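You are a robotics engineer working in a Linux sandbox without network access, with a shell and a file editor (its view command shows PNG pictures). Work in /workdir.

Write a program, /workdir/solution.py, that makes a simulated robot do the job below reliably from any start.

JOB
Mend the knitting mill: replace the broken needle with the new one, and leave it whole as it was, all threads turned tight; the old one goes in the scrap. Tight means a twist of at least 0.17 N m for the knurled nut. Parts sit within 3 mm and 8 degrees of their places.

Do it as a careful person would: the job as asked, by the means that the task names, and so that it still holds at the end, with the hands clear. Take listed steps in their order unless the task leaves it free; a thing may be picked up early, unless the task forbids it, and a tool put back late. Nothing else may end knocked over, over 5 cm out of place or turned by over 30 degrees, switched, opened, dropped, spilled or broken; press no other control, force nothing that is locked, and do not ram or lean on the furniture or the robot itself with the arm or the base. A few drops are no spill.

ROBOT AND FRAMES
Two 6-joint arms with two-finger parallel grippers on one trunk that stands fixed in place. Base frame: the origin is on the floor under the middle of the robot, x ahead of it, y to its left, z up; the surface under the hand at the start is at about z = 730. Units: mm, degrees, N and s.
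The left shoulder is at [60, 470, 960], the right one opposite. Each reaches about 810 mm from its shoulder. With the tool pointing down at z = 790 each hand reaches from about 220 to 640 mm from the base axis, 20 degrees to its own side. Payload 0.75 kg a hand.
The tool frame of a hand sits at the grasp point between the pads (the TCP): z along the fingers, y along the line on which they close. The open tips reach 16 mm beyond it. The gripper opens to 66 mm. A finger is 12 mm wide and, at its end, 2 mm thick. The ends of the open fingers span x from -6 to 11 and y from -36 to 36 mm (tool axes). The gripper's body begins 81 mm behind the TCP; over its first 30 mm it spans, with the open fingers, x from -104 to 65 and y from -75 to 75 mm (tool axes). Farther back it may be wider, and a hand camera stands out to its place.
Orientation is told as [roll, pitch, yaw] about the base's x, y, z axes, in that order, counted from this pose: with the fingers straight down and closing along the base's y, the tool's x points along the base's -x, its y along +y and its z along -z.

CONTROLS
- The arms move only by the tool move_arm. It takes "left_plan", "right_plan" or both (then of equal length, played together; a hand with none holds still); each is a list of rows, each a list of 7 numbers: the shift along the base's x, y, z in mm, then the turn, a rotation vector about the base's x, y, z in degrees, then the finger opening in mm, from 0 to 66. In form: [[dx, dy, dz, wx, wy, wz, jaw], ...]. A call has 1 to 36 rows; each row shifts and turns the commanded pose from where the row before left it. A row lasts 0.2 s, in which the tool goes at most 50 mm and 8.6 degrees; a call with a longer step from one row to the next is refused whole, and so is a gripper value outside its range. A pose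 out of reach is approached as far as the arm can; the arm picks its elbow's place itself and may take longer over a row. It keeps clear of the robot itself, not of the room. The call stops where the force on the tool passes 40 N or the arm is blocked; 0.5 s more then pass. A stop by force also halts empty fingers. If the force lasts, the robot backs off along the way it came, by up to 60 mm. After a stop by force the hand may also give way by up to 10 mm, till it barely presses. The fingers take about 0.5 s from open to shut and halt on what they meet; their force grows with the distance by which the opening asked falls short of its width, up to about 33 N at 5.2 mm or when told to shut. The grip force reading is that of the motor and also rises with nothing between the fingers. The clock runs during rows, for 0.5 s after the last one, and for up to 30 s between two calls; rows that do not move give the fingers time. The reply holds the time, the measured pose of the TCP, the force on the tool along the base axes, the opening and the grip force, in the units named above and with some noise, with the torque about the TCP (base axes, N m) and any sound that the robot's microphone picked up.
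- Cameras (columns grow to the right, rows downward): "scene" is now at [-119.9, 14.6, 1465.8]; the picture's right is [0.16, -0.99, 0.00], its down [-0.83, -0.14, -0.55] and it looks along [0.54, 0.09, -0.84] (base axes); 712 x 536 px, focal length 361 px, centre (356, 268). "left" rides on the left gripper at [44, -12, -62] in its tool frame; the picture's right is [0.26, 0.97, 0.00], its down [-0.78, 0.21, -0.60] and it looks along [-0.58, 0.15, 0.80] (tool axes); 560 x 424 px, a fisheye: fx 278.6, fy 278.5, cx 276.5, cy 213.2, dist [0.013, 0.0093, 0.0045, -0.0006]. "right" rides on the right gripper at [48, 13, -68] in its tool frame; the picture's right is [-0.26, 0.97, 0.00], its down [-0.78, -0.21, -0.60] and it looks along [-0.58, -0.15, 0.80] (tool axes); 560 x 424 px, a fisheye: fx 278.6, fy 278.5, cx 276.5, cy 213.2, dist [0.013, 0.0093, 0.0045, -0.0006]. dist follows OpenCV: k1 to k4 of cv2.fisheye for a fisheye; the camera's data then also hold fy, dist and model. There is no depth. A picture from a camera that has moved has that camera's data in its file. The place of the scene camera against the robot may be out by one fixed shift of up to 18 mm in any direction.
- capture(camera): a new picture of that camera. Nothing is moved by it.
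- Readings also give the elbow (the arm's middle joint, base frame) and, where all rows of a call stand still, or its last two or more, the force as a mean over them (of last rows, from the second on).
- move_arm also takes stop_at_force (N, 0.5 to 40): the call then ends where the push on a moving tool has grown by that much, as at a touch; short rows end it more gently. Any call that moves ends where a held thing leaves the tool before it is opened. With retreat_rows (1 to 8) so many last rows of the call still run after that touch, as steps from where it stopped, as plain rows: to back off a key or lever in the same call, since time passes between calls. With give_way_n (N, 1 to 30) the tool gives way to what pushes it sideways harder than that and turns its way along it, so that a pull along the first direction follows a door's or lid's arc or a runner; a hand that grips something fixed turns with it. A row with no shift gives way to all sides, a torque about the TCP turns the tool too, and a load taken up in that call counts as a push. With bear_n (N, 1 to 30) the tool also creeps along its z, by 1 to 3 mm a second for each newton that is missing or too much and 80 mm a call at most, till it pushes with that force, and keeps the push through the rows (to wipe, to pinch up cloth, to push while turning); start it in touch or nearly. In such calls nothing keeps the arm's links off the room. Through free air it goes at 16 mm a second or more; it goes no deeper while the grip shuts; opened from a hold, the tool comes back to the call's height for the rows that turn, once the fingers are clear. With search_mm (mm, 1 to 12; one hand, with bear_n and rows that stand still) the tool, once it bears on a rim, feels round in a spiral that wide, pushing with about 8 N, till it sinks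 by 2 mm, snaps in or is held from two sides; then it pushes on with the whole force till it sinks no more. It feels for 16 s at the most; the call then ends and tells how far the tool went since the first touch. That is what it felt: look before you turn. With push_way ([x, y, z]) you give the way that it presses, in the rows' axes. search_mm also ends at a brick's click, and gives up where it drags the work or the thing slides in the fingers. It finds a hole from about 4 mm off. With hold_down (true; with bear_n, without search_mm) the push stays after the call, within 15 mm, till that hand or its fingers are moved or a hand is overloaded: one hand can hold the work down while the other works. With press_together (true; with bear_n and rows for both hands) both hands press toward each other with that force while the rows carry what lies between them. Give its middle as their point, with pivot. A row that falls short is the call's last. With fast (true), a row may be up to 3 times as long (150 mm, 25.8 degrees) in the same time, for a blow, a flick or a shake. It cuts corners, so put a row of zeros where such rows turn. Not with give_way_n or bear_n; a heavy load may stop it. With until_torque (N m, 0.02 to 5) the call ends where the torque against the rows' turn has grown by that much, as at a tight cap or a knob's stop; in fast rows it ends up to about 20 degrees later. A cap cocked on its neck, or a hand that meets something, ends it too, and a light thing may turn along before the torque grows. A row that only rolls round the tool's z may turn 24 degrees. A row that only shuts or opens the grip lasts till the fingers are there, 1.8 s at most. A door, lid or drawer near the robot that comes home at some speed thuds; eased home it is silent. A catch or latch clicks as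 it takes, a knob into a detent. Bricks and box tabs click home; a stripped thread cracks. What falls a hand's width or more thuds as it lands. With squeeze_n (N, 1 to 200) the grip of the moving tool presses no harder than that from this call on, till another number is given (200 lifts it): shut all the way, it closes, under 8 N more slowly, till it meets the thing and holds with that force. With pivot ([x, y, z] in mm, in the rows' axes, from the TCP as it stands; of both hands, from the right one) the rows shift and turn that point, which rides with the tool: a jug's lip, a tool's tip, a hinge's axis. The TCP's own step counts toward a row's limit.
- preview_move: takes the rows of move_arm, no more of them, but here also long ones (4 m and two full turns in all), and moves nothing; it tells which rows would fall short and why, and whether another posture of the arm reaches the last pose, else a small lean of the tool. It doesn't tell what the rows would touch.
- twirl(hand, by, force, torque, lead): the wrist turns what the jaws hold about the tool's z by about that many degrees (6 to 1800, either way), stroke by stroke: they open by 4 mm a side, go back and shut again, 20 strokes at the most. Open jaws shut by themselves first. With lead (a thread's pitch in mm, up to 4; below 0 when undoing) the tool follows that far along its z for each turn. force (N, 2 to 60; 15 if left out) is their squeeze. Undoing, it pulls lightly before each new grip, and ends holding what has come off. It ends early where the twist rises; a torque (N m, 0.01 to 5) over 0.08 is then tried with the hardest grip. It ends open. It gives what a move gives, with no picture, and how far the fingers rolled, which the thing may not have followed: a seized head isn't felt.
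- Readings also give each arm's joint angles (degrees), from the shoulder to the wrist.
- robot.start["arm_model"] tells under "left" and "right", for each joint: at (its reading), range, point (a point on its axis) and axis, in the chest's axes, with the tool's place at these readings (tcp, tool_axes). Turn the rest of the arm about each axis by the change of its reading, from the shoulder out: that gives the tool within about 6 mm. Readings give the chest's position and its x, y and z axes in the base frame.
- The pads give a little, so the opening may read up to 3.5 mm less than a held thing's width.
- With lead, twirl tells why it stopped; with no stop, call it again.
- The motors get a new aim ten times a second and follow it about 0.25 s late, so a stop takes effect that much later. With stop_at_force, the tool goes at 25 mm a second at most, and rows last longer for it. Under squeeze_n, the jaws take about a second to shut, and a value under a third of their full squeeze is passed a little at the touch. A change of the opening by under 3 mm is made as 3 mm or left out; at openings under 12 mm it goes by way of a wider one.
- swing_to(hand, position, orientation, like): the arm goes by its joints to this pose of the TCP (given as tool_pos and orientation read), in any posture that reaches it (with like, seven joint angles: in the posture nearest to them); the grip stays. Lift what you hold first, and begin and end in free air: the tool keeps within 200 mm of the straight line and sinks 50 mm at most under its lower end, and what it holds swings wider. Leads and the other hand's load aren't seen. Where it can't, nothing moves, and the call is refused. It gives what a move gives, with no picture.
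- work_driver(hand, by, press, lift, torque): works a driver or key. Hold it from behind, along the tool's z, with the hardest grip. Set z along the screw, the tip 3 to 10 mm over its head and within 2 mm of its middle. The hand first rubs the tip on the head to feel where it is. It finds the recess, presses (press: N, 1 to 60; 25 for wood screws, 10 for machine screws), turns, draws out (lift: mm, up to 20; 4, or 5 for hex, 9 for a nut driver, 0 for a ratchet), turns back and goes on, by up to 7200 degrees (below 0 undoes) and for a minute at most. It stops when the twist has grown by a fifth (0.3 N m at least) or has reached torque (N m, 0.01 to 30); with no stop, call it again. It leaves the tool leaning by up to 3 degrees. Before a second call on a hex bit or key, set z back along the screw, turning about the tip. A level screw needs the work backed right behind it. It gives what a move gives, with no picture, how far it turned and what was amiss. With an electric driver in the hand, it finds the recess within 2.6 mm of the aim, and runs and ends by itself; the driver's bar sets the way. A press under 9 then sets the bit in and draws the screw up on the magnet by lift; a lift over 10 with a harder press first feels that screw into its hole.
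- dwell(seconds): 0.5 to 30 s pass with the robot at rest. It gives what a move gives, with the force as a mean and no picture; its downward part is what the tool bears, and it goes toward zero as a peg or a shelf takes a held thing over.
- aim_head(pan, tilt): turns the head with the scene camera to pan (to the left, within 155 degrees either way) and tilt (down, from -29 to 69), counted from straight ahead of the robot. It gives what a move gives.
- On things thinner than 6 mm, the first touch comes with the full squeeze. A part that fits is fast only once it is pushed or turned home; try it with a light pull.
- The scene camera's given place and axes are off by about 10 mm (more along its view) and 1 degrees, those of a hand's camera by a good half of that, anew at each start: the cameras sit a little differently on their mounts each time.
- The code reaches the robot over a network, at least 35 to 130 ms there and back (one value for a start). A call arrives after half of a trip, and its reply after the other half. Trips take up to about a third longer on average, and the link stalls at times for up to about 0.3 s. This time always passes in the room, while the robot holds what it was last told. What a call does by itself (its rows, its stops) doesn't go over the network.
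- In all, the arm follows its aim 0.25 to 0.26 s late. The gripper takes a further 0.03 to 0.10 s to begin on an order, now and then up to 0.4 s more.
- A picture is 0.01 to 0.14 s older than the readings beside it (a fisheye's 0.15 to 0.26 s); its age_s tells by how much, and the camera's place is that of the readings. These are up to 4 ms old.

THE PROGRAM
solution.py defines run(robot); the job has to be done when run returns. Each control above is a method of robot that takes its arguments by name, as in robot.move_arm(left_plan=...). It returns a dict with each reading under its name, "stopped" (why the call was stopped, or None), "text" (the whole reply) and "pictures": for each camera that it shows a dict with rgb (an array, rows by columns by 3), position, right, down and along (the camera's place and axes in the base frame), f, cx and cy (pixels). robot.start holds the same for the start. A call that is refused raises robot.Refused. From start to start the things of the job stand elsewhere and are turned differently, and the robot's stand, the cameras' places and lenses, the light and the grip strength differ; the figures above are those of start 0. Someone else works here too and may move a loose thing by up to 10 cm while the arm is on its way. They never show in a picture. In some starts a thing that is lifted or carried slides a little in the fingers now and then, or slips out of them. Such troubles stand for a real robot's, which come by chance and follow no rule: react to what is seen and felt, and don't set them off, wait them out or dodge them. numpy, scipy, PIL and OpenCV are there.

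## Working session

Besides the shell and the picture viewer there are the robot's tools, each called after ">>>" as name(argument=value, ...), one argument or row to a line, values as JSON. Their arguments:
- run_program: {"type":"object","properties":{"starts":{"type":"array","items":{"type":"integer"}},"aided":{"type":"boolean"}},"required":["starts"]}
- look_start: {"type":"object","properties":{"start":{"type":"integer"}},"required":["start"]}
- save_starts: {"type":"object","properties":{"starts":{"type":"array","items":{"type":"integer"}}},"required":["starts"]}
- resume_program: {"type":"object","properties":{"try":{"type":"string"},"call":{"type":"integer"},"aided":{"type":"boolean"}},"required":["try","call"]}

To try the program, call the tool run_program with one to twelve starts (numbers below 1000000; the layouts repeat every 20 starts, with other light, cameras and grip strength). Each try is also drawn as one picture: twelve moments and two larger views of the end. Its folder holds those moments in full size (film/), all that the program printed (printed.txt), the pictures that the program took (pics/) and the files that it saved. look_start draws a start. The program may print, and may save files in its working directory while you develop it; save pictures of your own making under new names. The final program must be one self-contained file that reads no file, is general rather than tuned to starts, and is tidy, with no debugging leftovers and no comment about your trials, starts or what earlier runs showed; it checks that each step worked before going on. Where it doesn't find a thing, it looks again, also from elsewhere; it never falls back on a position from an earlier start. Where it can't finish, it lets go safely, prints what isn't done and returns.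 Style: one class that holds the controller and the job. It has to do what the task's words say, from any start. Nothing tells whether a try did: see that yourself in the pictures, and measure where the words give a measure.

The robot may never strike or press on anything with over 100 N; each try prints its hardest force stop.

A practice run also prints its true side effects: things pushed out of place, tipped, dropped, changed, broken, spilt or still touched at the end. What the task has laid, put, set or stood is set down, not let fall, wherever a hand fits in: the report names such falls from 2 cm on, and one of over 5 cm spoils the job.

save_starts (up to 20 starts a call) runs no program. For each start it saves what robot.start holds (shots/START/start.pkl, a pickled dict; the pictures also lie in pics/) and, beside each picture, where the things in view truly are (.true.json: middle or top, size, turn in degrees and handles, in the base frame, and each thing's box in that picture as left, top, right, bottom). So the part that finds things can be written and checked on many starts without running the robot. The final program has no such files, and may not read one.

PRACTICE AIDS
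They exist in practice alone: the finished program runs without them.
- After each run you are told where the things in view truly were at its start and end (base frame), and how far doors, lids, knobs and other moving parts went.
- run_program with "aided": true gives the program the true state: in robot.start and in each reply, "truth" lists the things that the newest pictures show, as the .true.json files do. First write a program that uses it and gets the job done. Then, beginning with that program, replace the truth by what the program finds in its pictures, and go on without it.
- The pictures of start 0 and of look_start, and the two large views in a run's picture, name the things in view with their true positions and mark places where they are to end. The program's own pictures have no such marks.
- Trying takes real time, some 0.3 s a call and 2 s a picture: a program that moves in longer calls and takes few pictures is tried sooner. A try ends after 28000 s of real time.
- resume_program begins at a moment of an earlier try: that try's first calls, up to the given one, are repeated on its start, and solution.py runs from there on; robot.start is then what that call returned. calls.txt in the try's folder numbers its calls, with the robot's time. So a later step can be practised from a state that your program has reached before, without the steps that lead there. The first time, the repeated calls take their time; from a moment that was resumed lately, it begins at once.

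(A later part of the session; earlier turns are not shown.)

>>> run_program(
  starts=[500,501,502,503,504,505,506,507,508,509],
)

```text
start 500: the program ran to its end; ended at 926 s after 508 calls; force stops 0; side effects: none; picture: runs/050_start500/film.png
truly, at the start (base frame, mm): knitting mill middle [319.0, 18.0, 779.0], turned -95.0 degrees; needle middle [311.0, -35.0, 816.0], turned -95.0 degrees; needle middle [339.0, -30.0, 816.0], turned -65.0 degrees; needle middle [360.0, -12.0, 816.0], turned -35.0 degrees; needle middle [369.0, 14.0, 816.0], turned -5.0 degrees; needle middle [364.0, 42.0, 816.0], turned 25.0 degrees; needle middle [346.0, 63.0, 816.0], turned 55.0 degrees; needle middle [320.0, 72.0, 816.0], turned 85.0 degrees; needle middle [292.0, 67.0, 816.0], turned 115.0 degrees; needle middle [473.0, -269.0, 774.0], turned -82.0 degrees; needle middle [262.0, 23.0, 816.0], turned 175.0 degrees; needle middle [267.0, -5.0, 816.0], turned -155.0 degrees; needle middle [285.0, -26.0, 816.0], turned -125.0 degrees; needle ring middle [315.0, 19.0, 828.0], turned -95.0 degrees; yarn guide middle [397.0, 12.0, 825.0], turned -95.0 degrees; knurled nut middle [323.0, 112.0, 830.0], turned -95.0 degrees
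truly, at the end (base frame, mm): knitting mill middle [317.0, 17.0, 779.0], turned -94.0 degrees; needle middle [310.0, -37.0, 816.0], turned -94.0 degrees; needle middle [337.0, -31.0, 816.0], turned -64.0 degrees; needle middle [358.0, -13.0, 816.0], turned -34.0 degrees; needle middle [367.0, 13.0, 816.0], turned -4.0 degrees; needle middle [362.0, 41.0, 816.0], turned 26.0 degrees; needle middle [344.0, 62.0, 816.0], turned 56.0 degrees; needle middle [317.0, 71.0, 816.0], turned 86.0 degrees; needle middle [290.0, 65.0, 816.0], turned 116.0 degrees; needle middle [269.0, 47.0, 816.0], turned 146.0 degrees; needle middle [260.0, 21.0, 816.0], turned 176.0 degrees; needle middle [265.0, -6.0, 816.0], turned -154.0 degrees; needle middle [283.0, -27.0, 816.0], turned -124.0 degrees; needle ring middle [314.0, 17.0, 828.0], turned -94.0 degrees; yarn guide middle [395.0, 11.0, 825.0], turned -94.0 degrees; knurled nut middle [320.0, 111.0, 830.0], turned -24.0 degrees
The mill is mended.

start 501: the program ran to its end; ended at 919 s after 505 calls; force stops 0; side effects: none; picture: runs/050_start501/film.png
truly, at the start (base frame, mm): knitting mill middle [342.0, 52.0, 779.0], turned -108.0 degrees; needle middle [323.0, 1.0, 816.0], turned -108.0 degrees; needle middle [351.0, 0.0, 816.0], turned -78.0 degrees; needle middle [375.0, 13.0, 816.0], turned -48.0 degrees; needle middle [390.0, 36.0, 816.0], turned -18.0 degrees; needle middle [392.0, 64.0, 816.0], turned 12.0 degrees; needle middle [379.0, 89.0, 816.0], turned 42.0 degrees; needle middle [355.0, 104.0, 816.0], turned 72.0 degrees; needle middle [327.0, 106.0, 816.0], turned 102.0 degrees; needle middle [475.0, -201.0, 774.0], turned -118.0 degrees; needle middle [287.0, 69.0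, 816.0], turned 162.0 degrees; needle middle [286.0, 41.0, 816.0], turned -168.0 degrees; needle middle [299.0, 16.0, 816.0], turned -138.0 degrees; needle ring middle [339.0, 53.0, 828.0], turned -108.0 degrees; yarn guide middle [417.0, 28.0, 825.0], turned -108.0 degrees; knurled nut middle [367.0, 142.0, 830.0], turned -108.0 degrees
truly, at the end (base frame, mm): knitting mill middle [337.0, 48.0, 779.0], turned -109.0 degrees; needle middle [317.0, -1.0, 816.0], turned -109.0 degrees; needle middle [344.0, -3.0, 816.0], turned -79.0 degrees; needle middle [369.0, 8.0, 816.0], turned -49.0 degrees; needle middle [384.0, 32.0, 816.0], turned -19.0 degrees; needle middle [386.0, 60.0, 816.0], turned 11.0 degrees; needle middle [374.0, 85.0, 816.0], turned 41.0 degrees; needle middle [351.0, 100.0, 816.0], turned 71.0 degrees; needle middle [323.0, 102.0, 816.0], turned 101.0 degrees; needle middle [298.0, 90.0, 816.0], turned 131.0 degrees; needle middle [283.0, 67.0, 816.0], turned 161.0 degrees; needle middle [281.0, 39.0, 816.0], turned -169.0 degrees; needle middle [293.0, 14.0, 816.0], turned -139.0 degrees; needle ring middle [333.0, 49.0, 828.0], turned -109.0 degrees; yarn guide middle [411.0, 23.0, 825.0], turned -109.0 degrees; knurled nut middle [364.0, 138.0, 830.0], turned -2.0 degrees
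fit_needle: the front of the new needle isn't to be made out
The mill is mended.

start 502: the program ran to its end; ended at 977 s after 537 calls; force stops 0; side effects: none; picture: runs/050_start502/film.png
truly, at the start (base frame, mm): knitting mill middle [287.0, -87.0, 779.0], turned -39.0 degrees; needle middle [327.0, -124.0, 816.0], turned -39.0 degrees; needle middle [338.0, -98.0, 816.0], turned -9.0 degrees; needle middle [336.0, -70.0, 816.0], turned 21.0 degrees; needle middle [320.0, -48.0, 816.0], turned 51.0 degrees; needle middle [294.0, -36.0, 816.0], turned 81.0 degrees; needle middle [266.0, -39.0, 816.0], turned 111.0 degrees; needle middle [244.0, -55.0, 816.0], turned 141.0 degrees; needle middle [232.0, -80.0, 816.0], turned 171.0 degrees; needle middle [507.0, -274.0, 774.0], turned -101.0 degrees; needle middle [251.0, -131.0, 816.0], turned -129.0 degrees; needle middle [276.0, -143.0, 816.0], turned -99.0 degrees; needle middle [304.0, -140.0, 816.0], turned -69.0 degrees; needle ring middle [285.0, -89.0, 828.0], turned -39.0 degrees; yarn guide middle [337.0, -26.0, 825.0], turned -39.0 degrees; knurled nut middle [213.0, -30.0, 830.0], turned -39.0 degrees
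truly, at the end (base frame, mm): knitting mill middle [302.0, -91.0, 779.0], turned -52.0 degrees; needle middle [333.0, -136.0, 816.0], turned -52.0 degrees; needle middle [350.0, -114.0, 816.0], turned -22.0 degrees; needle middle [353.0, -86.0, 816.0], turned 9.0 degrees; needle middle [342.0, -61.0, 816.0], turned 37.0 degrees; needle middle [320.0, -44.0, 816.0], turned 68.0 degrees; needle middle [292.0, -40.0, 816.0], turned 98.0 degrees; needle middle [267.0, -51.0, 816.0], turned 128.0 degrees; needle middle [250.0, -73.0, 816.0], turned 158.0 degrees; needle middle [246.0, -101.0, 816.0], turned -172.0 degrees; needle middle [257.0, -127.0, 816.0], turned -142.0 degrees; needle middle [279.0, -143.0, 816.0], turned -112.0 degrees; needle middle [307.0, -147.0, 816.0], turned -82.0 degrees; needle ring middle [301.0, -94.0, 828.0], turned -52.0 degrees; yarn guide middle [364.0, -43.0, 825.0], turned -52.0 degrees; knurled nut middle [242.0, -19.0, 830.0], turned -130.0 degrees
The mill is mended.

start 503: the program ran to its end; ended at 982 s after 541 calls; force stops 0; side effects: none; picture: runs/050_start503/film.png
truly, at the start (base frame, mm): knitting mill middle [299.0, -39.0, 779.0], turned -52.0 degrees; needle middle [329.0, -84.0, 816.0], turned -52.0 degrees; needle middle [346.0, -61.0, 816.0], turned -22.0 degrees; needle middle [350.0, -34.0, 816.0], turned 8.0 degrees; needle middle [339.0, -8.0, 816.0], turned 38.0 degrees; needle middle [317.0, 9.0, 816.0], turned 68.0 degrees; needle middle [289.0, 13.0, 816.0], turned 98.0 degrees; needle middle [263.0, 2.0, 816.0], turned 128.0 degrees; needle middle [246.0, -20.0, 816.0], turned 158.0 degrees; needle middle [516.0, -87.0, 774.0], turned -77.0 degrees; needle middle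 [253.0, -74.0, 816.0], turned -142.0 degrees; needle middle [275.0, -91.0, 816.0], turned -112.0 degrees; needle middle [303.0, -94.0, 816.0], turned -82.0 degrees; needle ring middle [296.0, -41.0, 828.0], turned -52.0 degrees; yarn guide middle [361.0, 9.0, 825.0], turned -52.0 degrees; knurled nut middle [239.0, 34.0, 830.0], turned -52.0 degrees
truly, at the end (base frame, mm): knitting mill middle [296.0, -37.0, 779.0], turned -60.0 degrees; needle middle [321.0, -85.0, 816.0], turned -59.0 degrees; needle middle [340.0, -65.0, 816.0], turned -29.0 degrees; needle middle [347.0, -38.0, 816.0], turned 0.0 degrees; needle middle [340.0, -11.0, 816.0], turned 30.0 degrees; needle middle [320.0, 8.0, 816.0], turned 60.0 degrees; needle middle [293.0, 15.0, 816.0], turned 90.0 degrees; needle middle [266.0, 8.0, 816.0], turned 120.0 degrees; needle middle [247.0, -12.0, 816.0], turned 150.0 degrees; needle middle [240.0, -39.0, 816.0], turned -179.0 degrees; needle middle [247.0, -66.0, 816.0], turned -150.0 degrees; needle middle [267.0, -86.0, 816.0], turned -119.0 degrees; needle middle [294.0, -93.0, 816.0], turned -90.0 degrees; needle ring middle [293.0, -40.0, 828.0], turned -60.0 degrees; yarn guide middle [364.0, 3.0, 825.0], turned -60.0 degrees; knurled nut middle [246.0, 42.0, 830.0], turned 53.0 degrees
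The mill is mended.

start 504: the program ran to its end; ended at 919 s after 514 calls; force stops 0; side effects: none; picture: runs/050_start504/film.png
truly, at the start (base frame, mm): knitting mill middle [323.0, -154.0, 779.0], turned -68.0 degrees; needle middle [340.0, -205.0, 816.0], turned -68.0 degrees; needle middle [363.0, -188.0, 816.0], turned -38.0 degrees; needle middle [374.0, -162.0, 816.0], turned -8.0 degrees; needle middle [370.0, -135.0, 816.0], turned 22.0 degrees; needle middle [353.0, -112.0, 816.0], turned 52.0 degrees; needle middle [328.0, -101.0, 816.0], turned 82.0 degrees; needle middle [300.0, -105.0, 816.0], turned 112.0 degrees; needle middle [278.0, -122.0, 816.0], turned 142.0 degrees; needle middle [513.0, -205.0, 774.0], turned -101.0 degrees; needle middle [270.0, -175.0, 816.0], turned -158.0 degrees; needle middle [287.0, -198.0, 816.0], turned -128.0 degrees; needle middle [313.0, -208.0, 816.0], turned -98.0 degrees; needle ring middle [320.0, -155.0, 828.0], turned -68.0 degrees; yarn guide middle [396.0, -124.0, 825.0], turned -68.0 degrees; knurled nut middle [285.0, -68.0, 830.0], turned -68.0 degrees
truly, at the end (base frame, mm): knitting mill middle [313.0, -135.0, 779.0], turned -71.0 degrees; needle middle [328.0, -187.0, 816.0], turned -74.0 degrees; needle middle [352.0, -171.0, 816.0], turned -41.0 degrees; needle middle [363.0, -146.0, 816.0], turned -10.0 degrees; needle middle [361.0, -118.0, 816.0], turned 19.0 degrees; needle middle [346.0, -95.0, 816.0], turned 49.0 degrees; needle middle [320.0, -83.0, 816.0], turned 79.0 degrees; needle middle [292.0, -85.0, 816.0], turned 109.0 degrees; needle middle [269.0, -101.0, 816.0], turned 139.0 degrees; needle middle [257.0, -126.0, 816.0], turned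 169.0 degrees; needle middle [260.0, -154.0, 816.0], turned -161.0 degrees; needle middle [275.0, -177.0, 816.0], turned -131.0 degrees; needle middle [300.0, -189.0, 816.0], turned -101.0 degrees; needle ring middle [310.0, -135.0, 828.0], turned -70.0 degrees; yarn guide middle [387.0, -109.0, 825.0], turned -71.0 degrees; knurled nut middle [279.0, -47.0, 830.0], turned -13.0 degrees
The mill is mended.

start 505: the program ran to its end; ended at 883 s after 491 calls; force stops 0; side effects: none; picture: runs/050_start505/film.png
truly, at the start (base frame, mm): knitting mill middle [310.0, -34.0, 779.0], turned -97.0 degrees; needle middle [299.0, -87.0, 816.0], turned -97.0 degrees; needle middle [327.0, -84.0, 816.0], turned -67.0 degrees; needle middle [349.0, -67.0, 816.0], turned -37.0 degrees; needle middle [360.0, -41.0, 816.0], turned -7.0 degrees; needle middle [356.0, -13.0, 816.0], turned 23.0 degrees; needle middle [339.0, 9.0, 816.0], turned 53.0 degrees; needle middle [314.0, 20.0, 816.0], turned 83.0 degrees; needle middle [286.0, 16.0, 816.0], turned 113.0 degrees; needle middle [482.0, -296.0, 774.0], turned -83.0 degrees; needle middle [253.0, -27.0, 816.0], turned 173.0 degrees; needle middle [257.0, -55.0, 816.0], turned -157.0 degrees; needle middle [274.0, -77.0, 816.0], turned -127.0 degrees; needle ring middle [307.0, -34.0, 828.0], turned -97.0 degrees; yarn guide middle [387.0, -44.0, 825.0], turned -97.0 degrees; knurled nut middle [319.0, 59.0, 830.0], turned -97.0 degrees
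truly, at the end (base frame, mm): knitting mill middle [309.0, -35.0, 779.0], turned -100.0 degrees; needle middle [297.0, -87.0, 816.0], turned -100.0 degrees; needle middle [324.0, -85.0, 816.0], turned -70.0 degrees; needle middle [347.0, -69.0, 816.0], turned -40.0 degrees; needle middle [359.0, -43.0, 816.0], turned -10.0 degrees; needle middle [356.0, -15.0, 816.0], turned 20.0 degrees; needle middle [340.0, 7.0, 816.0], turned 50.0 degrees; needle middle [315.0, 19.0, 816.0], turned 80.0 degrees; needle middle [287.0, 16.0, 816.0], turned 110.0 degrees; needle middle [264.0, 0.0, 816.0], turned 140.0 degrees; needle middle [253.0, -25.0, 816.0], turned 170.0 degrees; needle middle [255.0, -53.0, 816.0], turned -160.0 degrees; needle middle [271.0, -76.0, 816.0], turned -130.0 degrees; needle ring middle [305.0, -35.0, 828.0], turned -99.0 degrees; yarn guide middle [386.0, -48.0, 825.0], turned -100.0 degrees; knurled nut middle [321.0, 59.0, 830.0], turned -139.0 degrees
The mill is mended.

start 506: the program ran to its end; ended at 1064 s after 468 calls; force stops 0; side effects: mill needle8 on the floor; picture: runs/050_start506/film.png
truly, at the start (base frame, mm): knitting mill middle [380.0, -39.0, 779.0], turned -81.0 degrees; needle middle [385.0, -92.0, 816.0], turned -81.0 degrees; needle middle [410.0, -81.0, 816.0], turned -51.0 degrees; needle middle [427.0, -59.0, 816.0], turned -21.0 degrees; needle middle [430.0, -31.0, 816.0], turned 9.0 degrees; needle middle [419.0, -5.0, 816.0], turned 39.0 degrees; needle middle [396.0, 11.0, 816.0], turned 69.0 degrees; needle middle [368.0, 14.0, 816.0], turned 99.0 degrees; needle middle [343.0, 3.0, 816.0], turned 129.0 degrees; needle middle [520.0, -250.0, 774.0], turned -87.0 degrees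; needle middle [323.0, -47.0, 816.0], turned -171.0 degrees; needle middle [334.0, -73.0, 816.0], turned -141.0 degrees; needle middle [357.0, -89.0, 816.0], turned -111.0 degrees; needle ring middle [377.0, -39.0, 828.0], turned -81.0 degrees; yarn guide middle [457.0, -27.0, 825.0], turned -81.0 degrees; knurled nut middle [362.0, 54.0, 830.0], turned -81.0 degrees
truly, at the end (base frame, mm): knitting mill middle [379.0, -38.0, 779.0], turned -82.0 degrees; needle middle [383.0, -92.0, 816.0], turned -82.0 degrees; needle middle [409.0, -81.0, 816.0], turned -52.0 degrees; needle middle [426.0, -59.0, 816.0], turned -22.0 degrees; needle middle [429.0, -31.0, 816.0], turned 8.0 degrees; needle middle [418.0, -5.0, 816.0], turned 38.0 degrees; needle middle [396.0, 12.0, 816.0], turned 68.0 degrees; needle middle [368.0, 15.0, 816.0], turned 98.0 degrees; needle middle [342.0, 4.0, 816.0], turned 128.0 degrees; needle middle [322.0, -46.0, 816.0], turned -172.0 degrees; needle middle [333.0, -71.0, 816.0], turned -142.0 degrees; needle middle [355.0, -88.0, 816.0], turned -112.0 degrees; needle ring middle [342.0, -280.0, 744.0], turned -142.0 degrees; yarn guide middle [475.0, -41.0, 826.0], turned 8.0 degrees; knurled nut middle [344.0, 153.0, 741.0], turned 32.0 degrees; knurled nut middle [483.0, -382.0, 741.0], turned -6.0 degrees
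fit_needle: the new needle isn't where it was
fit_needle: the left hand has no place to look from
fit_needle: there is no room on the table for the new needle
fit_needle: there is no room on the table for the new needle
fit_needle: the left hand has no place to look from
fit_needle: there is no room on the table for the new needle
fit_needle: there is no room on the table for the new needle
fit_needle: the left hand has no place to look from
Not done: fit needle (new needle)
Not done: fit ring (ring)
Not done: do up nut (left nut)
Not done: do up nut (right nut)
Not done: fit guide (guide)
Not done: count needles (ring)

start 507: the program ran to its end; ended at 930 s after 514 calls; force stops 0; side effects: none; picture: runs/050_start507/film.png
truly, at the start (base frame, mm): knitting mill middle [372.0, -77.0, 779.0], turned -85.0 degrees; needle middle [373.0, -132.0, 816.0], turned -85.0 degrees; needle middle [399.0, -122.0, 816.0], turned -55.0 degrees; needle middle [417.0, -100.0, 816.0], turned -25.0 degrees; needle middle [422.0, -73.0, 816.0], turned 5.0 degrees; needle middle [413.0, -47.0, 816.0], turned 35.0 degrees; needle middle [391.0, -29.0, 816.0], turned 65.0 degrees; needle middle [364.0, -24.0, 816.0], turned 95.0 degrees; needle middle [337.0, -34.0, 816.0], turned 125.0 degrees; needle middle [478.0, -307.0, 774.0], turned -95.0 degrees; needle middle [315.0, -82.0, 816.0], turned -175.0 degrees; needle middle [324.0, -109.0, 816.0], turned -145.0 degrees; needle middle [346.0, -127.0, 816.0], turned -115.0 degrees; needle ring middle [368.0, -78.0, 828.0], turned -85.0 degrees; yarn guide middle [450.0, -71.0, 825.0], turned -85.0 degrees; knurled nut middle [360.0, 16.0, 830.0], turned -85.0 degrees
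truly, at the end (base frame, mm): knitting mill middle [369.0, -75.0, 779.0], turned -86.0 degrees; needle middle [369.0, -129.0, 816.0], turned -86.0 degrees; needle middle [396.0, -120.0, 816.0], turned -56.0 degrees; needle middle [414.0, -99.0, 816.0], turned -26.0 degrees; needle middle [419.0, -72.0, 816.0], turned 4.0 degrees; needle middle [410.0, -46.0, 816.0], turned 34.0 degrees; needle middle [389.0, -27.0, 816.0], turned 64.0 degrees; needle middle [362.0, -22.0, 816.0], turned 94.0 degrees; needle middle [336.0, -31.0, 816.0], turned 124.0 degrees; needle middle [317.0, -52.0, 816.0], turned 154.0 degrees; needle middle [312.0, -80.0, 816.0], turned -176.0 degrees; needle middle [321.0, -106.0, 816.0], turned -146.0 degrees; needle middle [342.0, -124.0, 816.0], turned -116.0 degrees; needle ring middle [366.0, -76.0, 828.0], turned -86.0 degrees; yarn guide middle [447.0, -70.0, 825.0], turned -86.0 degrees; knurled nut middle [359.0, 18.0, 830.0], turned -107.0 degrees
The mill is mended.

start 508: the program ran to its end; ended at 947 s after 536 calls; force stops 0; side effects: none; picture: runs/050_start508/film.png
truly, at the start (base frame, mm): knitting mill middle [330.0, 10.0, 779.0], turned -63.0 degrees; needle middle [352.0, -39.0, 816.0], turned -63.0 degrees; needle middle [373.0, -21.0, 816.0], turned -33.0 degrees; needle middle [381.0, 6.0, 816.0], turned -3.0 degrees; needle middle [375.0, 33.0, 816.0], turned 27.0 degrees; needle middle [357.0, 54.0, 816.0], turned 57.0 degrees; needle middle [330.0, 63.0, 816.0], turned 87.0 degrees; needle middle [303.0, 57.0, 816.0], turned 117.0 degrees; needle middle [282.0, 38.0, 816.0], turned 147.0 degrees; needle middle [453.0, -194.0, 774.0], turned -89.0 degrees; needle middle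 [279.0, -16.0, 816.0], turned -153.0 degrees; needle middle [298.0, -37.0, 816.0], turned -123.0 degrees; needle middle [324.0, -45.0, 816.0], turned -93.0 degrees; needle ring middle [327.0, 9.0, 828.0], turned -63.0 degrees; yarn guide middle [400.0, 46.0, 825.0], turned -63.0 degrees; knurled nut middle [285.0, 92.0, 830.0], turned -63.0 degrees
truly, at the end (base frame, mm): knitting mill middle [329.0, 13.0, 779.0], turned -65.0 degrees; needle middle [349.0, -37.0, 816.0], turned -65.0 degrees; needle middle [370.0, -19.0, 816.0], turned -35.0 degrees; needle middle [380.0, 7.0, 816.0], turned -5.0 degrees; needle middle [375.0, 34.0, 816.0], turned 25.0 degrees; needle middle [357.0, 56.0, 816.0], turned 55.0 degrees; needle middle [331.0, 65.0, 816.0], turned 85.0 degrees; needle middle [303.0, 60.0, 816.0], turned 115.0 degrees; needle middle [282.0, 42.0, 816.0], turned 145.0 degrees; needle middle [272.0, 16.0, 816.0], turned 175.0 degrees; needle middle [277.0, -11.0, 816.0], turned -155.0 degrees; needle middle [295.0, -32.0, 816.0], turned -125.0 degrees; needle middle [321.0, -42.0, 816.0], turned -95.0 degrees; needle ring middle [326.0, 11.0, 828.0], turned -65.0 degrees; yarn guide middle [400.0, 46.0, 825.0], turned -65.0 degrees; knurled nut middle [286.0, 97.0, 830.0], turned 33.0 degrees
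The mill is mended.

start 509: the program ran to its end; ended at 981 s after 565 calls; force stops 0; side effects: none; picture: runs/050_start509/film.png
truly, at the start (base frame, mm): knitting mill middle [390.0, -6.0, 779.0], turned -75.0 degrees; needle middle [401.0, -60.0, 816.0], turned -75.0 degrees; needle middle [425.0, -46.0, 816.0], turned -45.0 degrees; needle middle [439.0, -21.0, 816.0], turned -15.0 degrees; needle middle [439.0, 7.0, 816.0], turned 15.0 degrees; needle middle [425.0, 31.0, 816.0], turned 45.0 degrees; needle middle [401.0, 45.0, 816.0], turned 75.0 degrees; needle middle [373.0, 45.0, 816.0], turned 105.0 degrees; needle middle [349.0, 31.0, 816.0], turned 135.0 degrees; needle middle [477.0, -222.0, 774.0], turned -79.0 degrees; needle middle [335.0, -21.0, 816.0], turned -165.0 degrees; needle middle [348.0, -45.0, 816.0], turned -135.0 degrees; needle middle [373.0, -59.0, 816.0], turned -105.0 degrees; needle ring middle [387.0, -7.0, 828.0], turned -75.0 degrees; yarn guide middle [466.0, 14.0, 825.0], turned -75.0 degrees; knurled nut middle [363.0, 84.0, 830.0], turned -75.0 degrees
truly, at the end (base frame, mm): knitting mill middle [389.0, -7.0, 779.0], turned -76.0 degrees; needle middle [399.0, -60.0, 816.0], turned -76.0 degrees; needle middle [424.0, -46.0, 816.0], turned -46.0 degrees; needle middle [438.0, -22.0, 816.0], turned -16.0 degrees; needle middle [438.0, 5.0, 816.0], turned 14.0 degrees; needle middle [425.0, 30.0, 816.0], turned 44.0 degrees; needle middle [401.0, 44.0, 816.0], turned 74.0 degrees; needle middle [373.0, 45.0, 816.0], turned 104.0 degrees; needle middle [348.0, 31.0, 816.0], turned 134.0 degrees; needle middle [334.0, 7.0, 816.0], turned 164.0 degrees; needle middle [334.0, -21.0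, 816.0], turned -166.0 degrees; needle middle [347.0, -45.0, 816.0], turned -136.0 degrees; needle middle [372.0, -60.0, 816.0], turned -106.0 degrees; needle ring middle [386.0, -9.0, 828.0], turned -76.0 degrees; yarn guide middle [465.0, 12.0, 825.0], turned -76.0 degrees; knurled nut middle [363.0, 83.0, 830.0], turned 14.0 degrees
The mill is mended.
```

```bash
cd /workdir && md5sum solution.py && cat src/[a-z]_*.py | md5sum && ls runs/050_start506 && cat runs/050_start506/printed.txt && wc -l runs/050_start506/calls.txt && ls runs/050_start506/pics | wc -l && df -h . | tail -1
```

```text
fbb5b9c77c4d325913c9803e9dbb19b5  solution.py
fbb5b9c77c4d325913c9803e9dbb19b5  -
calls.txt
film
film.png
pics
printed.txt
solution.py
fit_needle: the new needle isn't where it was
fit_needle: the left hand has no place to look from
fit_needle: there is no room on the table for the new needle
fit_needle: there is no room on the table for the new needle
fit_needle: the left hand has no place to look from
fit_needle: there is no room on the table for the new needle
fit_needle: there is no room on the table for the new needle
fit_needle: the left hand has no place to look from
Not done: fit needle (new needle)
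Not done: fit ring (ring)
Not done: do up nut (left nut)
Not done: do up nut (right nut)
Not done: fit guide (guide)
Not done: count needles (ring)
468 runs/050_start506/calls.txt
288
/dev/vda        252G  4.4G   77G   6% /
```

View /workdir/runs/050_start506/film.png

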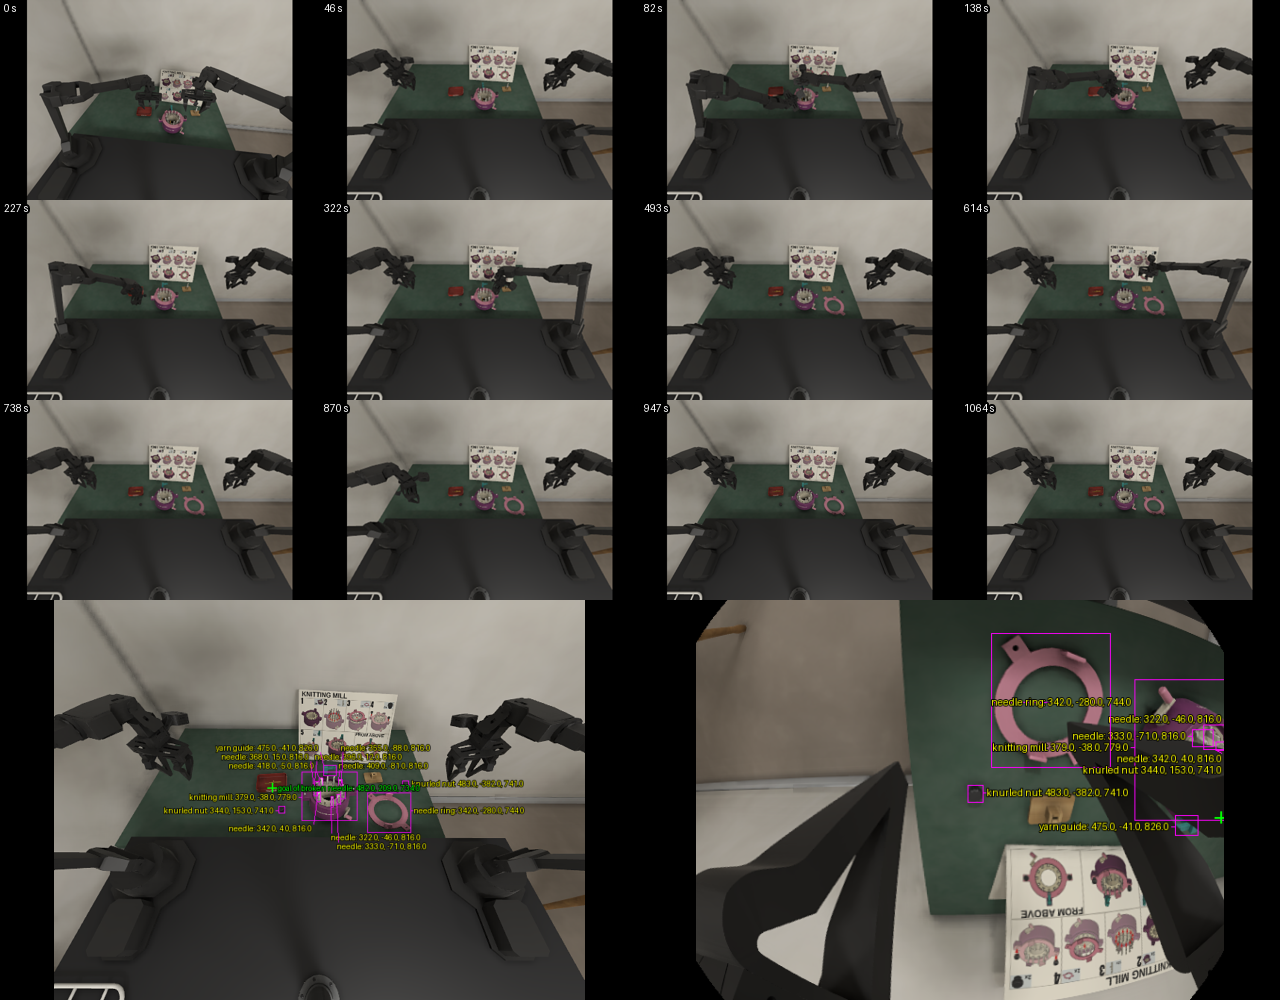

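```bash
cd /workdir && cut -c1-150 runs/050_start506/calls.txt | sed -n 270,400p; ls runs/050_start506/pics | grep png | tr '\n' ' '
```

```text
270 519.7 s move_arm
271 519.7 s capture
272 523.7 s move_arm
273 523.7 s capture
274 530.7 s move_arm
275 534.6 s move_arm
276 534.8 s capture
277 539.9 s move_arm
278 544.5 s move_arm
279 544.6 s capture
280 550.8 s move_arm
281 554.8 s move_arm
282 554.9 s capture
283 559.3 s move_arm
284 559.3 s capture
285 563.4 s move_arm
286 563.5 s capture
287 568.6 s move_arm
288 572.5 s move_arm
289 572.6 s capture
290 576.8 s move_arm
291 576.8 s capture
292 583.0 s move_arm
293 587.5 s move_arm
294 587.5 s capture
295 594.0 s move_arm
296 598.6 s move_arm
297 598.7 s capture
298 603.6 s move_arm
299 603.6 s capture
300 609.8 s move_arm
301 613.8 s move_arm
302 613.9 s capture
303 618.8 s move_arm
304 618.8 s capture
305 623.4 s move_arm
306 623.4 s capture
307 628.8 s move_arm
308 628.9 s capture
309 634.2 s move_arm
310 634.3 s capture
311 639.2 s move_arm
312 641.8 s move_arm
313 641.8 s capture
314 647.4 s move_arm
315 647.5 s capture
316 652.0 s move_arm
317 652.0 s capture
318 656.5 s move_arm
319 656.6 s capture
320 661.5 s move_arm
321 661.5 s capture
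322 665.7 s move_arm
323 665.8 s capture
324 670.0 s move_arm
325 672.5 s move_arm
326 672.6 s capture
327 675.2 s move_arm
328 675.2 s capture
329 680.6 s move_arm
330 680.6 s capture
331 686.3 s move_arm
332 686.3 s capture
333 689.9 s move_arm
334 689.9 s capture
335 695.4 s move_arm
336 695.4 s capture
337 700.1 s move_arm
338 700.1 s capture
339 705.3 s move_arm
340 710.0 s move_arm
341 710.0 s capture
342 716.1 s move_arm
343 720.5 s move_arm
344 720.5 s capture
345 726.9 s move_arm
346 731.5 s move_arm
347 731.6 s capture
348 737.8 s move_arm
349 742.8 s move_arm
350 742.9 s capture
351 746.6 s move_arm
352 746.7 s capture
353 750.5 s move_arm
354 750.5 s capture
355 755.2 s move_arm
356 755.3 s capture
357 767.9 s move_arm
358 768.0 s capture
359 772.9 s move_arm
360 772.9 s capture
361 777.2 s move_arm
362 777.2 s capture
363 780.1 s move_arm
364 780.2 s capture
365 784.8 s move_arm
366 784.8 s capture
367 789.0 s move_arm
368 789.1 s capture
369 793.8 s move_arm
370 793.8 s capture
371 799.8 s move_arm
372 799.9 s capture
373 804.1 s move_arm
374 804.1 s capture
375 808.5 s move_arm
376 808.5 s capture
377 820.8 s move_arm
378 820.8 s capture
379 825.7 s move_arm
380 825.8 s capture
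381 830.4 s move_arm
382 830.4 s capture
383 834.6 s move_arm
384 839.7 s move_arm
385 839.7 s capture
386 843.5 s move_arm
387 843.5 s capture
388 847.1 s move_arm
389 847.1 s capture
390 852.1 s move_arm
391 852.2 s capture
392 857.2 s move_arm
393 857.3 s capture
394 862.5 s move_arm
395 862.5 s capture
396 869.6 s move_arm
397 869.6 s capture
398 874.3 s move_arm
399 874.4 s capture
400 879.2 s move_arm
000_left.png 000_right.png 000_scene.png 001_left.png 002_right.png 011_scene.png 014_left.png 017_left.png 021_right.png 024_right.png 027_scene.png 030_left.png 036_right.png 066_right.png 068_right.png 078_right.png 082_left.png 087_left.png 095_left.png 102_left.png 109_left.png 116_left.png 123_left.png 132_left.png 141_left.png 148_left.png 152_right.png 156_right.png 162_right.png 169_right.png 176_right.png 181_right.png 187_right.png 193_right.png 200_right.png 208_right.png 210_right.png 217_right.png 220_right.png 225_right.png 233_right.png 236_left.png 252_left.png 261_left.png 264_right.png 267_right.png 278_right.png 280_right.png 299_right.png 302_scene.png 304_right.png 306_right.png 308_right.png 310_right.png 314_left.png 316_left.png 319_right.png 322_left.png 326_right.png 328_right.png 330_right.png 333_left.png 335_left.png 339_right.png 342_left.png 344_left.png 348_right.png 350_right.png 352_right.png 354_right.png 356_right.png 359_left.png 362_left.png 364_left.png 366_scene.png 368_right.png 370_right.png 373_left.png 375_left.png 377_left.png 379_left.png 381_left.png 384_left.png 386_left.png 389_right.png 392_left.png 395_right.png 399_left.png 401_left.png 403_left.png 405_left.png 407_scene.png 409_right.png 411_right.png 413_right.png 415_right.png 417_right.png 419_right.png 421_right.png 423_right.png 426_right.png 428_scene.png 430_right.png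 432_right.png 435_left.png 437_left.png 439_left.png 441_left.png 443_left.png 445_left.png 448_left.png 450_scene.png 452_right.png 454_right.png 457_left.png 459_left.png 461_left.png 463_left.png 465_left.png 467_left.png 469_left.png 472_left.png 474_left.png 476_left.png 478_scene.png 480_right.png 482_right.png 484_right.png 486_right.png 488_right.png 490_right.png 492_right.png 494_right.png 496_right.png 499_scene.png 501_right.png 503_right.png 506_left.png 508_left.png 510_left.png 512_left.png 515_right.png 518_left.png 521_left.png 
```

```bash
cd /workdir && cat src/g_job.py
```

```text
    # Finding

    def overview(self, pan):
        if abs(self.reply["head pan, tilt"][0] - pan) + abs(self.reply["head pan, tilt"][1] - 54) > 2:
            self.reply = self.robot.aim_head(pan=pan, tilt=54)
            self.reply = self.robot.dwell(seconds=0.5)
        if self.latest is None or self.latest[0] != self.reply["t"]:
            self.latest = self.reply["t"], self.capture("scene")
        return self.latest[1]

    def find(self, name):
        """Look for a large thing with the head, first where it was, then all over the table."""
        headings = []
        if name == "mill" and self.known(name):
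            headings = [heading(self.where(name)) + angle for angle in range(-60, 61, 30)]
        for shot in map(self.overview, (0, 20, -20)):
            if self.known(name) and self.sight(shot, name) or self.spot(shot, name, headings):
                return
        raise Trouble(f"the {name} isn't to be seen")

    def map_table(self):
        """Note where the head sees the bare table or things that it knows, and where the sheet stands behind them."""
        shot = self.overview(0)
        cells = np.stack(np.meshgrid(*[edges[1:] - CELL / 2 for edges in GRID], TABLE_Z, indexing="ij"), -1)[:, :, 0]
        C = put(inv(self.viewpoint(shot)), cells)
        colour = cast(self.split(shot, None)[1], unit(C.reshape(-1, 3)))[1].reshape(C.shape[:2])
        green = sample(colour_map(shot, GREEN, 1.5), project(shot.lens, C)) > 0.4
        self.table = ndimage.binary_closing(green | (colour != GREEN) & (colour != FINGER), iterations=3)
        ends = np.where(self.table, cells[..., 0], 0).max(0)
        self.sheet = np.where(ndimage.minimum_filter1d(ends, 21) > 450, ends, 800)

    def orange_slots(self, shot):
        stems = np.array([put(slot_pose(k), [(-2, 0, z) for z in range(48, 72, 3)]) for k in range(12)])
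        C = put(self.seen_from(shot, "mill"), stems)
        image = ndimage.maximum_filter(colour_map(shot, ORANGE, 0.5), 3)
        return (sample(image, project(shot.lens, C)) * in_view(shot, C)).mean(1)

    def middle(self, name):
        return put(self.where(name), corners_of(self.things[name].shape).mean(0))

    def inspect(self, point, away, slant=0):
        """Take a close picture of a place with the nearer hand, from another side after each mishap."""
        hand = min(HANDS, key=lambda h: norm(point - SHOULDER[h]) + 999 * len(self.parts_on(h)))
        self.withdraw(partner(hand))
        self.arms[hand].jaw = 60.0
        self.face(hand, point, away, (30, -30, 0)[self.mishaps % 3], slant)
        return self.capture(hand)

    def lose(self, name):
        if self.known(name):
            self.things[name].last = self.where(name)
        self.settle(name, None, None)

    def in_tray(self, shot):
        floor = put(self.seen_from(shot, "tray"), np.mgrid[-56:57, -37:38, 6:7].reshape(3, -1).T)
        orange = sample(colour_map(shot, ORANGE, 0.5), project(shot.lens, floor)[None])[0] * in_view(shot, floor)
        return (orange > 0.6).sum() > 60

    def locate(self, name):
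        """Look for a part with the hands: in its seats, round its last place, and then farther and farther off."""
        thing = self.things[name]
        seats = ([(thing.parent, thing.T)] if thing.parent and self.known(name) else []) + thing.seats[:-3:-1]
        self.lose(name)
        for parent, T in seats:
            self.settle(name, parent, T, thing.play)
            shot = self.inspect(self.middle(name), 70)
            self.sight(shot, parent)
            if self.sight(shot, name, SURE_FIT - 0.05) and self.sight(shot, parent):
                return
            self.settle(name, None, None)
        if name == "old needle" and self.in_tray(self.inspect(self.middle("tray"), 90)):
            thing.parent = "tray"
            return
        places = [(xy, GREEN) for xy in [thing.last[:2, 3], *product((240, 350, 460), range(-360, 361, 180))]]
        places += [(self.where("mill")[:2, 3], PINK)] * (name in NUTS and self.things["ring"].parent == "mill")
        for xy, ground in sorted(places, key=lambda place: norm(place[0] - thing.last[:2, 3])):
            if (self.spot(self.inspect(np.r_[xy, LEVELS[ground]], 150), name, ground=ground)
                    and self.spot(self.inspect(self.middle(name), 100, 36), name, ground=ground)):
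                return
        raise Trouble(f"the {name} isn't to be found")

    def recover(self, name, afresh):
        """Get the hands clear after a mishap, and find out how things stand now; afresh gives up a grasp."""
        self.mishaps += 1
        for hand in sorted(HANDS, key=lambda h: not self.parts_on(h)):
            self.get_clear(hand)
        if self.slot is None:
            return
        for large in ("mill", "tray", "stand"):
            self.find(large)
        if self.things[name].parent in HANDS:
            self.loosen(name, 8, 5)
            if not afresh:
                return
            self.park(name)
        self.locate(name)

    # The job

    def survey(self, name):
        """Find the things and the broken needle, and learn how the arms and their cameras truly stand."""
        for hand in HANDS:
            self.sight(self.capture(hand), hand)
        for hand in HANDS:
            self.withdraw(hand)
        for part, T in HOME.items():
            self.settle(part, "mill", T)
        self.settle("new needle", "stand", IN_STAND[0])
        self.things["new needle"].seats = [("stand", T) for T in IN_STAND]
        for large in ("mill", "tray", "stand"):
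            self.find(large)
        votes = np.zeros(12)
        for hand in HANDS:
            for swing, opening in ((-35, 24), (45, 50)):
                self.arms[hand].jaw = float(opening)
                self.face(hand, put(self.where("mill"), (0, 0, 100)), 140, swing)
                shot = self.capture(hand)
                self.sight(shot, hand)
                if self.sight(shot, "mill"):
                    votes += self.orange_slots(shot)
            self.withdraw(hand)
        if votes.max() < 0.5:
            raise Trouble(f"the {name} isn't to be seen")
        self.map_table()
        self.slot = slot_pose(votes.argmax())
        self.things["mill"].shape = mill_shape(votes.argmax())
        self.settle(name, "mill", self.slot)

    def turn_guide_aside(self, name):
        """Pull the yarn guide, with the other hand on the mill, and rest it in its socket, turned off the ring."""
        seats = [HOME[name] @ turn("z", a) for a in (90, -90)]
        if self.things[name].parent == "mill" and abs(heading(self.things[name].T)) < 45:
            way, P = self.with_helper(name, self.holds(name, "mill", seats, 12))
            helper, lever = partner(way.hand), (78 + put(P, (0, 0, 16))[0]) / 176
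            self.touch(helper, P)
            self.hold_down(helper, P, HOLDS[0])
            self.grip(way.hand, name, way.G)
            for push in HOLDS:
                if push > HOLDS[0]:
                    self.hold_down(helper, P, push)
                if self.lift(way.hand, name, way.G, 5 + push * lever):
                    break
            else:
                raise Trouble("the guide won't come")
            self.lift_off(helper)
        way = self.fetch(name, "mill", seats)
        self.seat(way.hand, name, way.goal, 2, 5)

    def undo_nut(self, name):
        thing = self.things[name]
        if thing.parent == "mill":
            hand = self.over_nut(name)
            for _ in range(MOST_STROKES):
                self.regrip(hand, name, STROKE)
                self.turn_nut(hand, name, -STROKE)
                if self.height(name) > THREAD - 0.1 and self.lift(hand, name, self.nut_grasp(hand, name), 2):
                    break
            else:
                raise Trouble(f"the {name} won't come off")
        if thing.parent or self.where(name)[2, 3] > TABLE_Z + 40:
            self.park(name)

    def take_ring_off(self, name):
        if self.things[name].parent:
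            self.park(name)

    def scrap_needle(self, name):
        """Lower the broken needle into the tray, as flat as the hand allows, and let go."""
        thing = self.things[name]
        if thing.parent == "tray":
            return
        way = self.fetch(name, "tray", [flat(0, 0, 3, end + yaw) @ T for T, _ in thing.lays
                                        for end in (0, 180) for yaw in range(-60, 61, 20)])
        hand = way.hand
        self.travel(hand, raised(self.where("tray") @ way.goal @ inv(thing.T), 50))
        self.look(hand, "tray", name)
        P = self.where("tray") @ way.goal
        self.line(hand, raised(P @ inv(thing.T), 8))
        self.sink(hand, name, P, -2, 0)
        self.let_go(hand, name, "tray", way.goal)
        self.lose(name)
        if not self.in_tray(self.capture(hand)):
            raise Trouble(f"the {name} isn't in the tray")
        thing.parent = "tray"

    def tell_front(self, name):
        """Find out which way the needle faces in its stand, whose two ends look alike."""
        shot, votes = self.inspect(self.middle(name), 80), []
        if not self.sight(shot, "stand"):
            raise Trouble("the stand isn't where it was")
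        for T in IN_STAND:
            self.settle(name, "stand", T, [0.5, 0.5, 0.5, 1, 1, 1])
            fit = self.measure(shot, name, *self.expected(shot, name))
            votes.append(fit.count * fit.share)
        self.settle(name, "stand", IN_STAND[np.argmax(votes)])
        if max(votes) < 1.3 * min(votes) + 5:
            raise Trouble(f"the front of the {name} isn't to be made out")

    def fit_needle(self, name):
        if self.things[name].parent == "stand":
            self.tell_front(name)
        self.seat(self.fetch(name, "mill", [self.slot]).hand, name, self.slot)

    def fit_ring(self, name):
        """Put the ring back, if possible the same way round, though both its halves look alike."""
        seats = [HOME[name], HOME[name] @ turn("z", 180)]
        way = self.fetch(name, "mill", seats[:1] if self.holds(name, "mill", seats[:1]) else seats)
        self.seat(way.hand, name, way.goal)

    def do_up_nut(self, name):
        """Start a nut on its stud, run it down and turn it tight."""
        if self.things[name].parent == "mill":
            self.settle(name, "mill", raised(HOME[name], np.clip(self.height(name) - 1, 0, THREAD)))
            hand = self.over_nut(name)
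        else:
            way = self.fetch(name, "mill", [HOME[name] @ turn("z", a) for a in range(0, 360, 30)])
            hand = way.hand
            self.enter(hand, name, way.goal)
            self.settle(name, "mill", raised(HOME[name], THREAD))
            self.turn_nut(hand, name, STROKE)
        for _ in range(MOST_STROKES):
            self.regrip(hand, name, -STROKE)
            if self.tighten(hand, name):
                break
        else:
            raise Trouble(f"the {name} won't get tight")
        self.let_go(hand, name, "mill", HOME[name], [0.3, 0.3, 3, 0.5, 0.5, 0])
        self.roll(hand, 0)
        self.look(hand, "mill", name)
        if self.height(name) > 2.5:
            raise Trouble(f"the {name} isn't down")
        self.settle(name, "mill", HOME[name])

    def snap_home(self, name):
        """Press on the guide till it snaps, right over its axis, since it binds otherwise."""
        top = put(HOME[name], (0, 0, 62))
        ways = [(self.ease(hand, T, 40), hand, T) for hand in HANDS for T in self.presses(hand, top)[:1]]
        if not ways:
            raise Trouble(f"no hand can press the {name}")
        _, hand, T = max(ways, key=lambda way: way[0])
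        P = inv(self.where("mill")) @ T
        self.touch(hand, P)
        for push in range(4, 21, 2):
            if not self.press(hand, P, push) or "snap" in self.sound:
                break
        self.lift_off(hand)
        if "snap" not in self.sound:
            raise Trouble(f"the {name} won't snap home")

    def fit_guide(self, name):
        thing = self.things[name]
        if thing.parent != "mill" or norm(gap(HOME[name], thing.T)) > 8:
            self.seat(self.fetch(name, "mill", [HOME[name]]).hand, name, HOME[name], 2, 5)
        if "snap" not in self.sound:
            self.snap_home(name)
        self.doubt("thing", name, [0.5, 0.5, 2, 0.5, 0.5, 0.5])
        shot = self.inspect(self.middle(name), 70)
        if not (self.sight(shot, "mill") and self.sight(shot, name)) or norm(gap(HOME[name], thing.T)[:3]) > 3:
            raise Trouble(f"the {name} isn't home")

    def count_needles(self, name):
        """See that a needle stands in each slot round the middle of the ring."""
        fit = self.sight(self.inspect(self.middle(name), 70, 24), "mill")
        if not fit:
            raise Trouble("the mill isn't where it was")
        for k in range(12):
            points = put(inv(slot_pose(k)), fit.points)
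            confirmed = fit.good[(norm(points[:, :2]) < 5.5) & (points[:, 2] > 28)]
            if confirmed.sum() < 0.25 * len(confirmed):
                raise Trouble("a needle is missing from the mill")

    def attempt(self, step, name):
        """Do a step, and after a mishap look again and try once more."""
        for tries in range(8):
            try:
                if tries:
                    self.recover(name, tries == 3)
                step(name)
                return True
            except (Trouble, self.robot.Refused) as trouble:
                print(f"{step.__name__}: {trouble}")
        return False

    def leave(self, hand):
        """Set down what a hand still holds, and take it away."""
        self.get_clear(hand)
        for name in self.parts_on(hand):
            self.park(name)
        self.withdraw(hand)

    def work(self):
        steps = [(self.survey, "old needle"), (self.turn_guide_aside, "guide"), *[(self.undo_nut, nut) for nut in NUTS],
                 (self.take_ring_off, "ring"), (self.scrap_needle, "old needle"), (self.fit_needle, "new needle"),
                 (self.fit_ring, "ring"), *[(self.do_up_nut, nut) for nut in NUTS], (self.fit_guide, "guide"),
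                 (self.count_needles, "ring")]
        while steps and self.attempt(*steps[0]):
            steps.pop(0)
        for hand in HANDS:
            try:
                self.leave(hand)
            except (Trouble, self.robot.Refused) as trouble:
                print(f"leave: {trouble}")
        for step, name in steps:
            print(f"Not done: {step.__name__.replace('_', ' ')} ({name})")
        if not steps:
            print("The mill is mended.")


def run(robot):
    Mender(robot).work()
```

```bash
cd /workdir && cat > dev/sheet.py <<'EOF'
import sys, cv2, numpy as np, glob, os
run, a, b, cols, scale = sys.argv[1], int(sys.argv[2]), int(sys.argv[3]), int(sys.argv[4]), float(sys.argv[5])
fs = [f for f in sorted(glob.glob(f'runs/{run}/pics/*.png')) if a <= int(os.path.basename(f)[:3]) <= b]
ims = []
for f in fs:
    im = cv2.resize(cv2.imread(f), (int(560*scale), int(424*scale)), interpolation=cv2.INTER_AREA)
    cv2.putText(im, os.path.basename(f)[:-4], (3, 14), 0, 0.5, (0, 255, 255), 1)
    ims.append(im)
while len(ims) % cols: ims.append(ims[0]*0)
cv2.imwrite('tmp/a.png', np.vstack([np.hstack(ims[i:i+cols]) for i in range(0, len(ims), cols)]))
EOF
python dev/sheet.py 050_start506 208 310 4 0.7; sed -n 175,270p runs/050_start506/calls.txt | awk '{printf "%s:%s:%s ", $1, $2, $4}'; ls runs/050_start506/film
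```

```text
175:351.2:capture 176:352.7:move_arm 177:354.4:move_arm 178:356.0:move_arm 179:357.1:move_arm 180:358.3:move_arm 181:358.4:capture 182:360.1:move_arm 183:361.3:move_arm 184:361.4:capture 185:362.9:move_arm 186:364.1:move_arm 187:365.4:move_arm 188:372.4:move_arm 189:372.4:capture 190:373.8:move_arm 191:374.9:move_arm 192:376.1:move_arm 193:377.4:move_arm 194:378.7:move_arm 195:380.7:move_arm 196:380.7:capture 197:386.8:move_arm 198:392.4:move_arm 199:392.4:capture 200:394.2:move_arm 201:395.4:move_arm 202:397.2:move_arm 203:398.3:move_arm 204:399.9:move_arm 205:401.0:move_arm 206:402.2:move_arm 207:403.4:move_arm 208:404.5:move_arm 209:405.7:move_arm 210:406.8:move_arm 211:408.0:move_arm 212:409.4:move_arm 213:417.1:move_arm 214:417.1:capture 215:418.9:move_arm 216:420.0:move_arm 217:421.2:move_arm 218:422.4:move_arm 219:423.5:move_arm 220:425.1:move_arm 221:427.1:move_arm 222:427.1:capture 223:433.2:move_arm 224:437.9:move_arm 225:437.9:capture 226:442.3:move_arm 227:442.3:capture 228:443.6:move_arm 229:445.4:move_arm 230:447.0:move_arm 231:448.1:move_arm 232:449.3:move_arm 233:450.5:move_arm 234:451.6:move_arm 235:453.0:move_arm 236:460.9:move_arm 237:463.1:move_arm 238:463.1:capture 239:465.2:move_arm 240:465.3:capture 241:467.7:move_arm 242:468.9:move_arm 243:470.0:move_arm 244:471.2:move_arm 245:472.4:move_arm 246:473.5:move_arm 247:474.7:move_arm 248:475.8:move_arm 249:477.0:move_arm 250:478.2:move_arm 251:479.3:move_arm 252:480.5:move_arm 253:481.6:move_arm 254:482.8:move_arm 255:484.0:move_arm 256:485.5:move_arm 257:487.5:move_arm 258:487.6:capture 259:493.2:move_arm 260:493.2:capture 261:498.1:move_arm 262:498.2:capture 263:500.1:move_arm 264:500.1:capture 265:504.4:move_arm 266:504.5:capture 267:508.5:move_arm 268:508.5:capture 269:514.6:move_arm 270:519.7:move_arm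 00_0s.png
01_46s.png
02_82s.png
03_138s.png
04_227s.png
05_322s.png
06_493s.png
07_614s.png
08_738s.png
09_870s.png
10_947s.png
11_1064s.png
```

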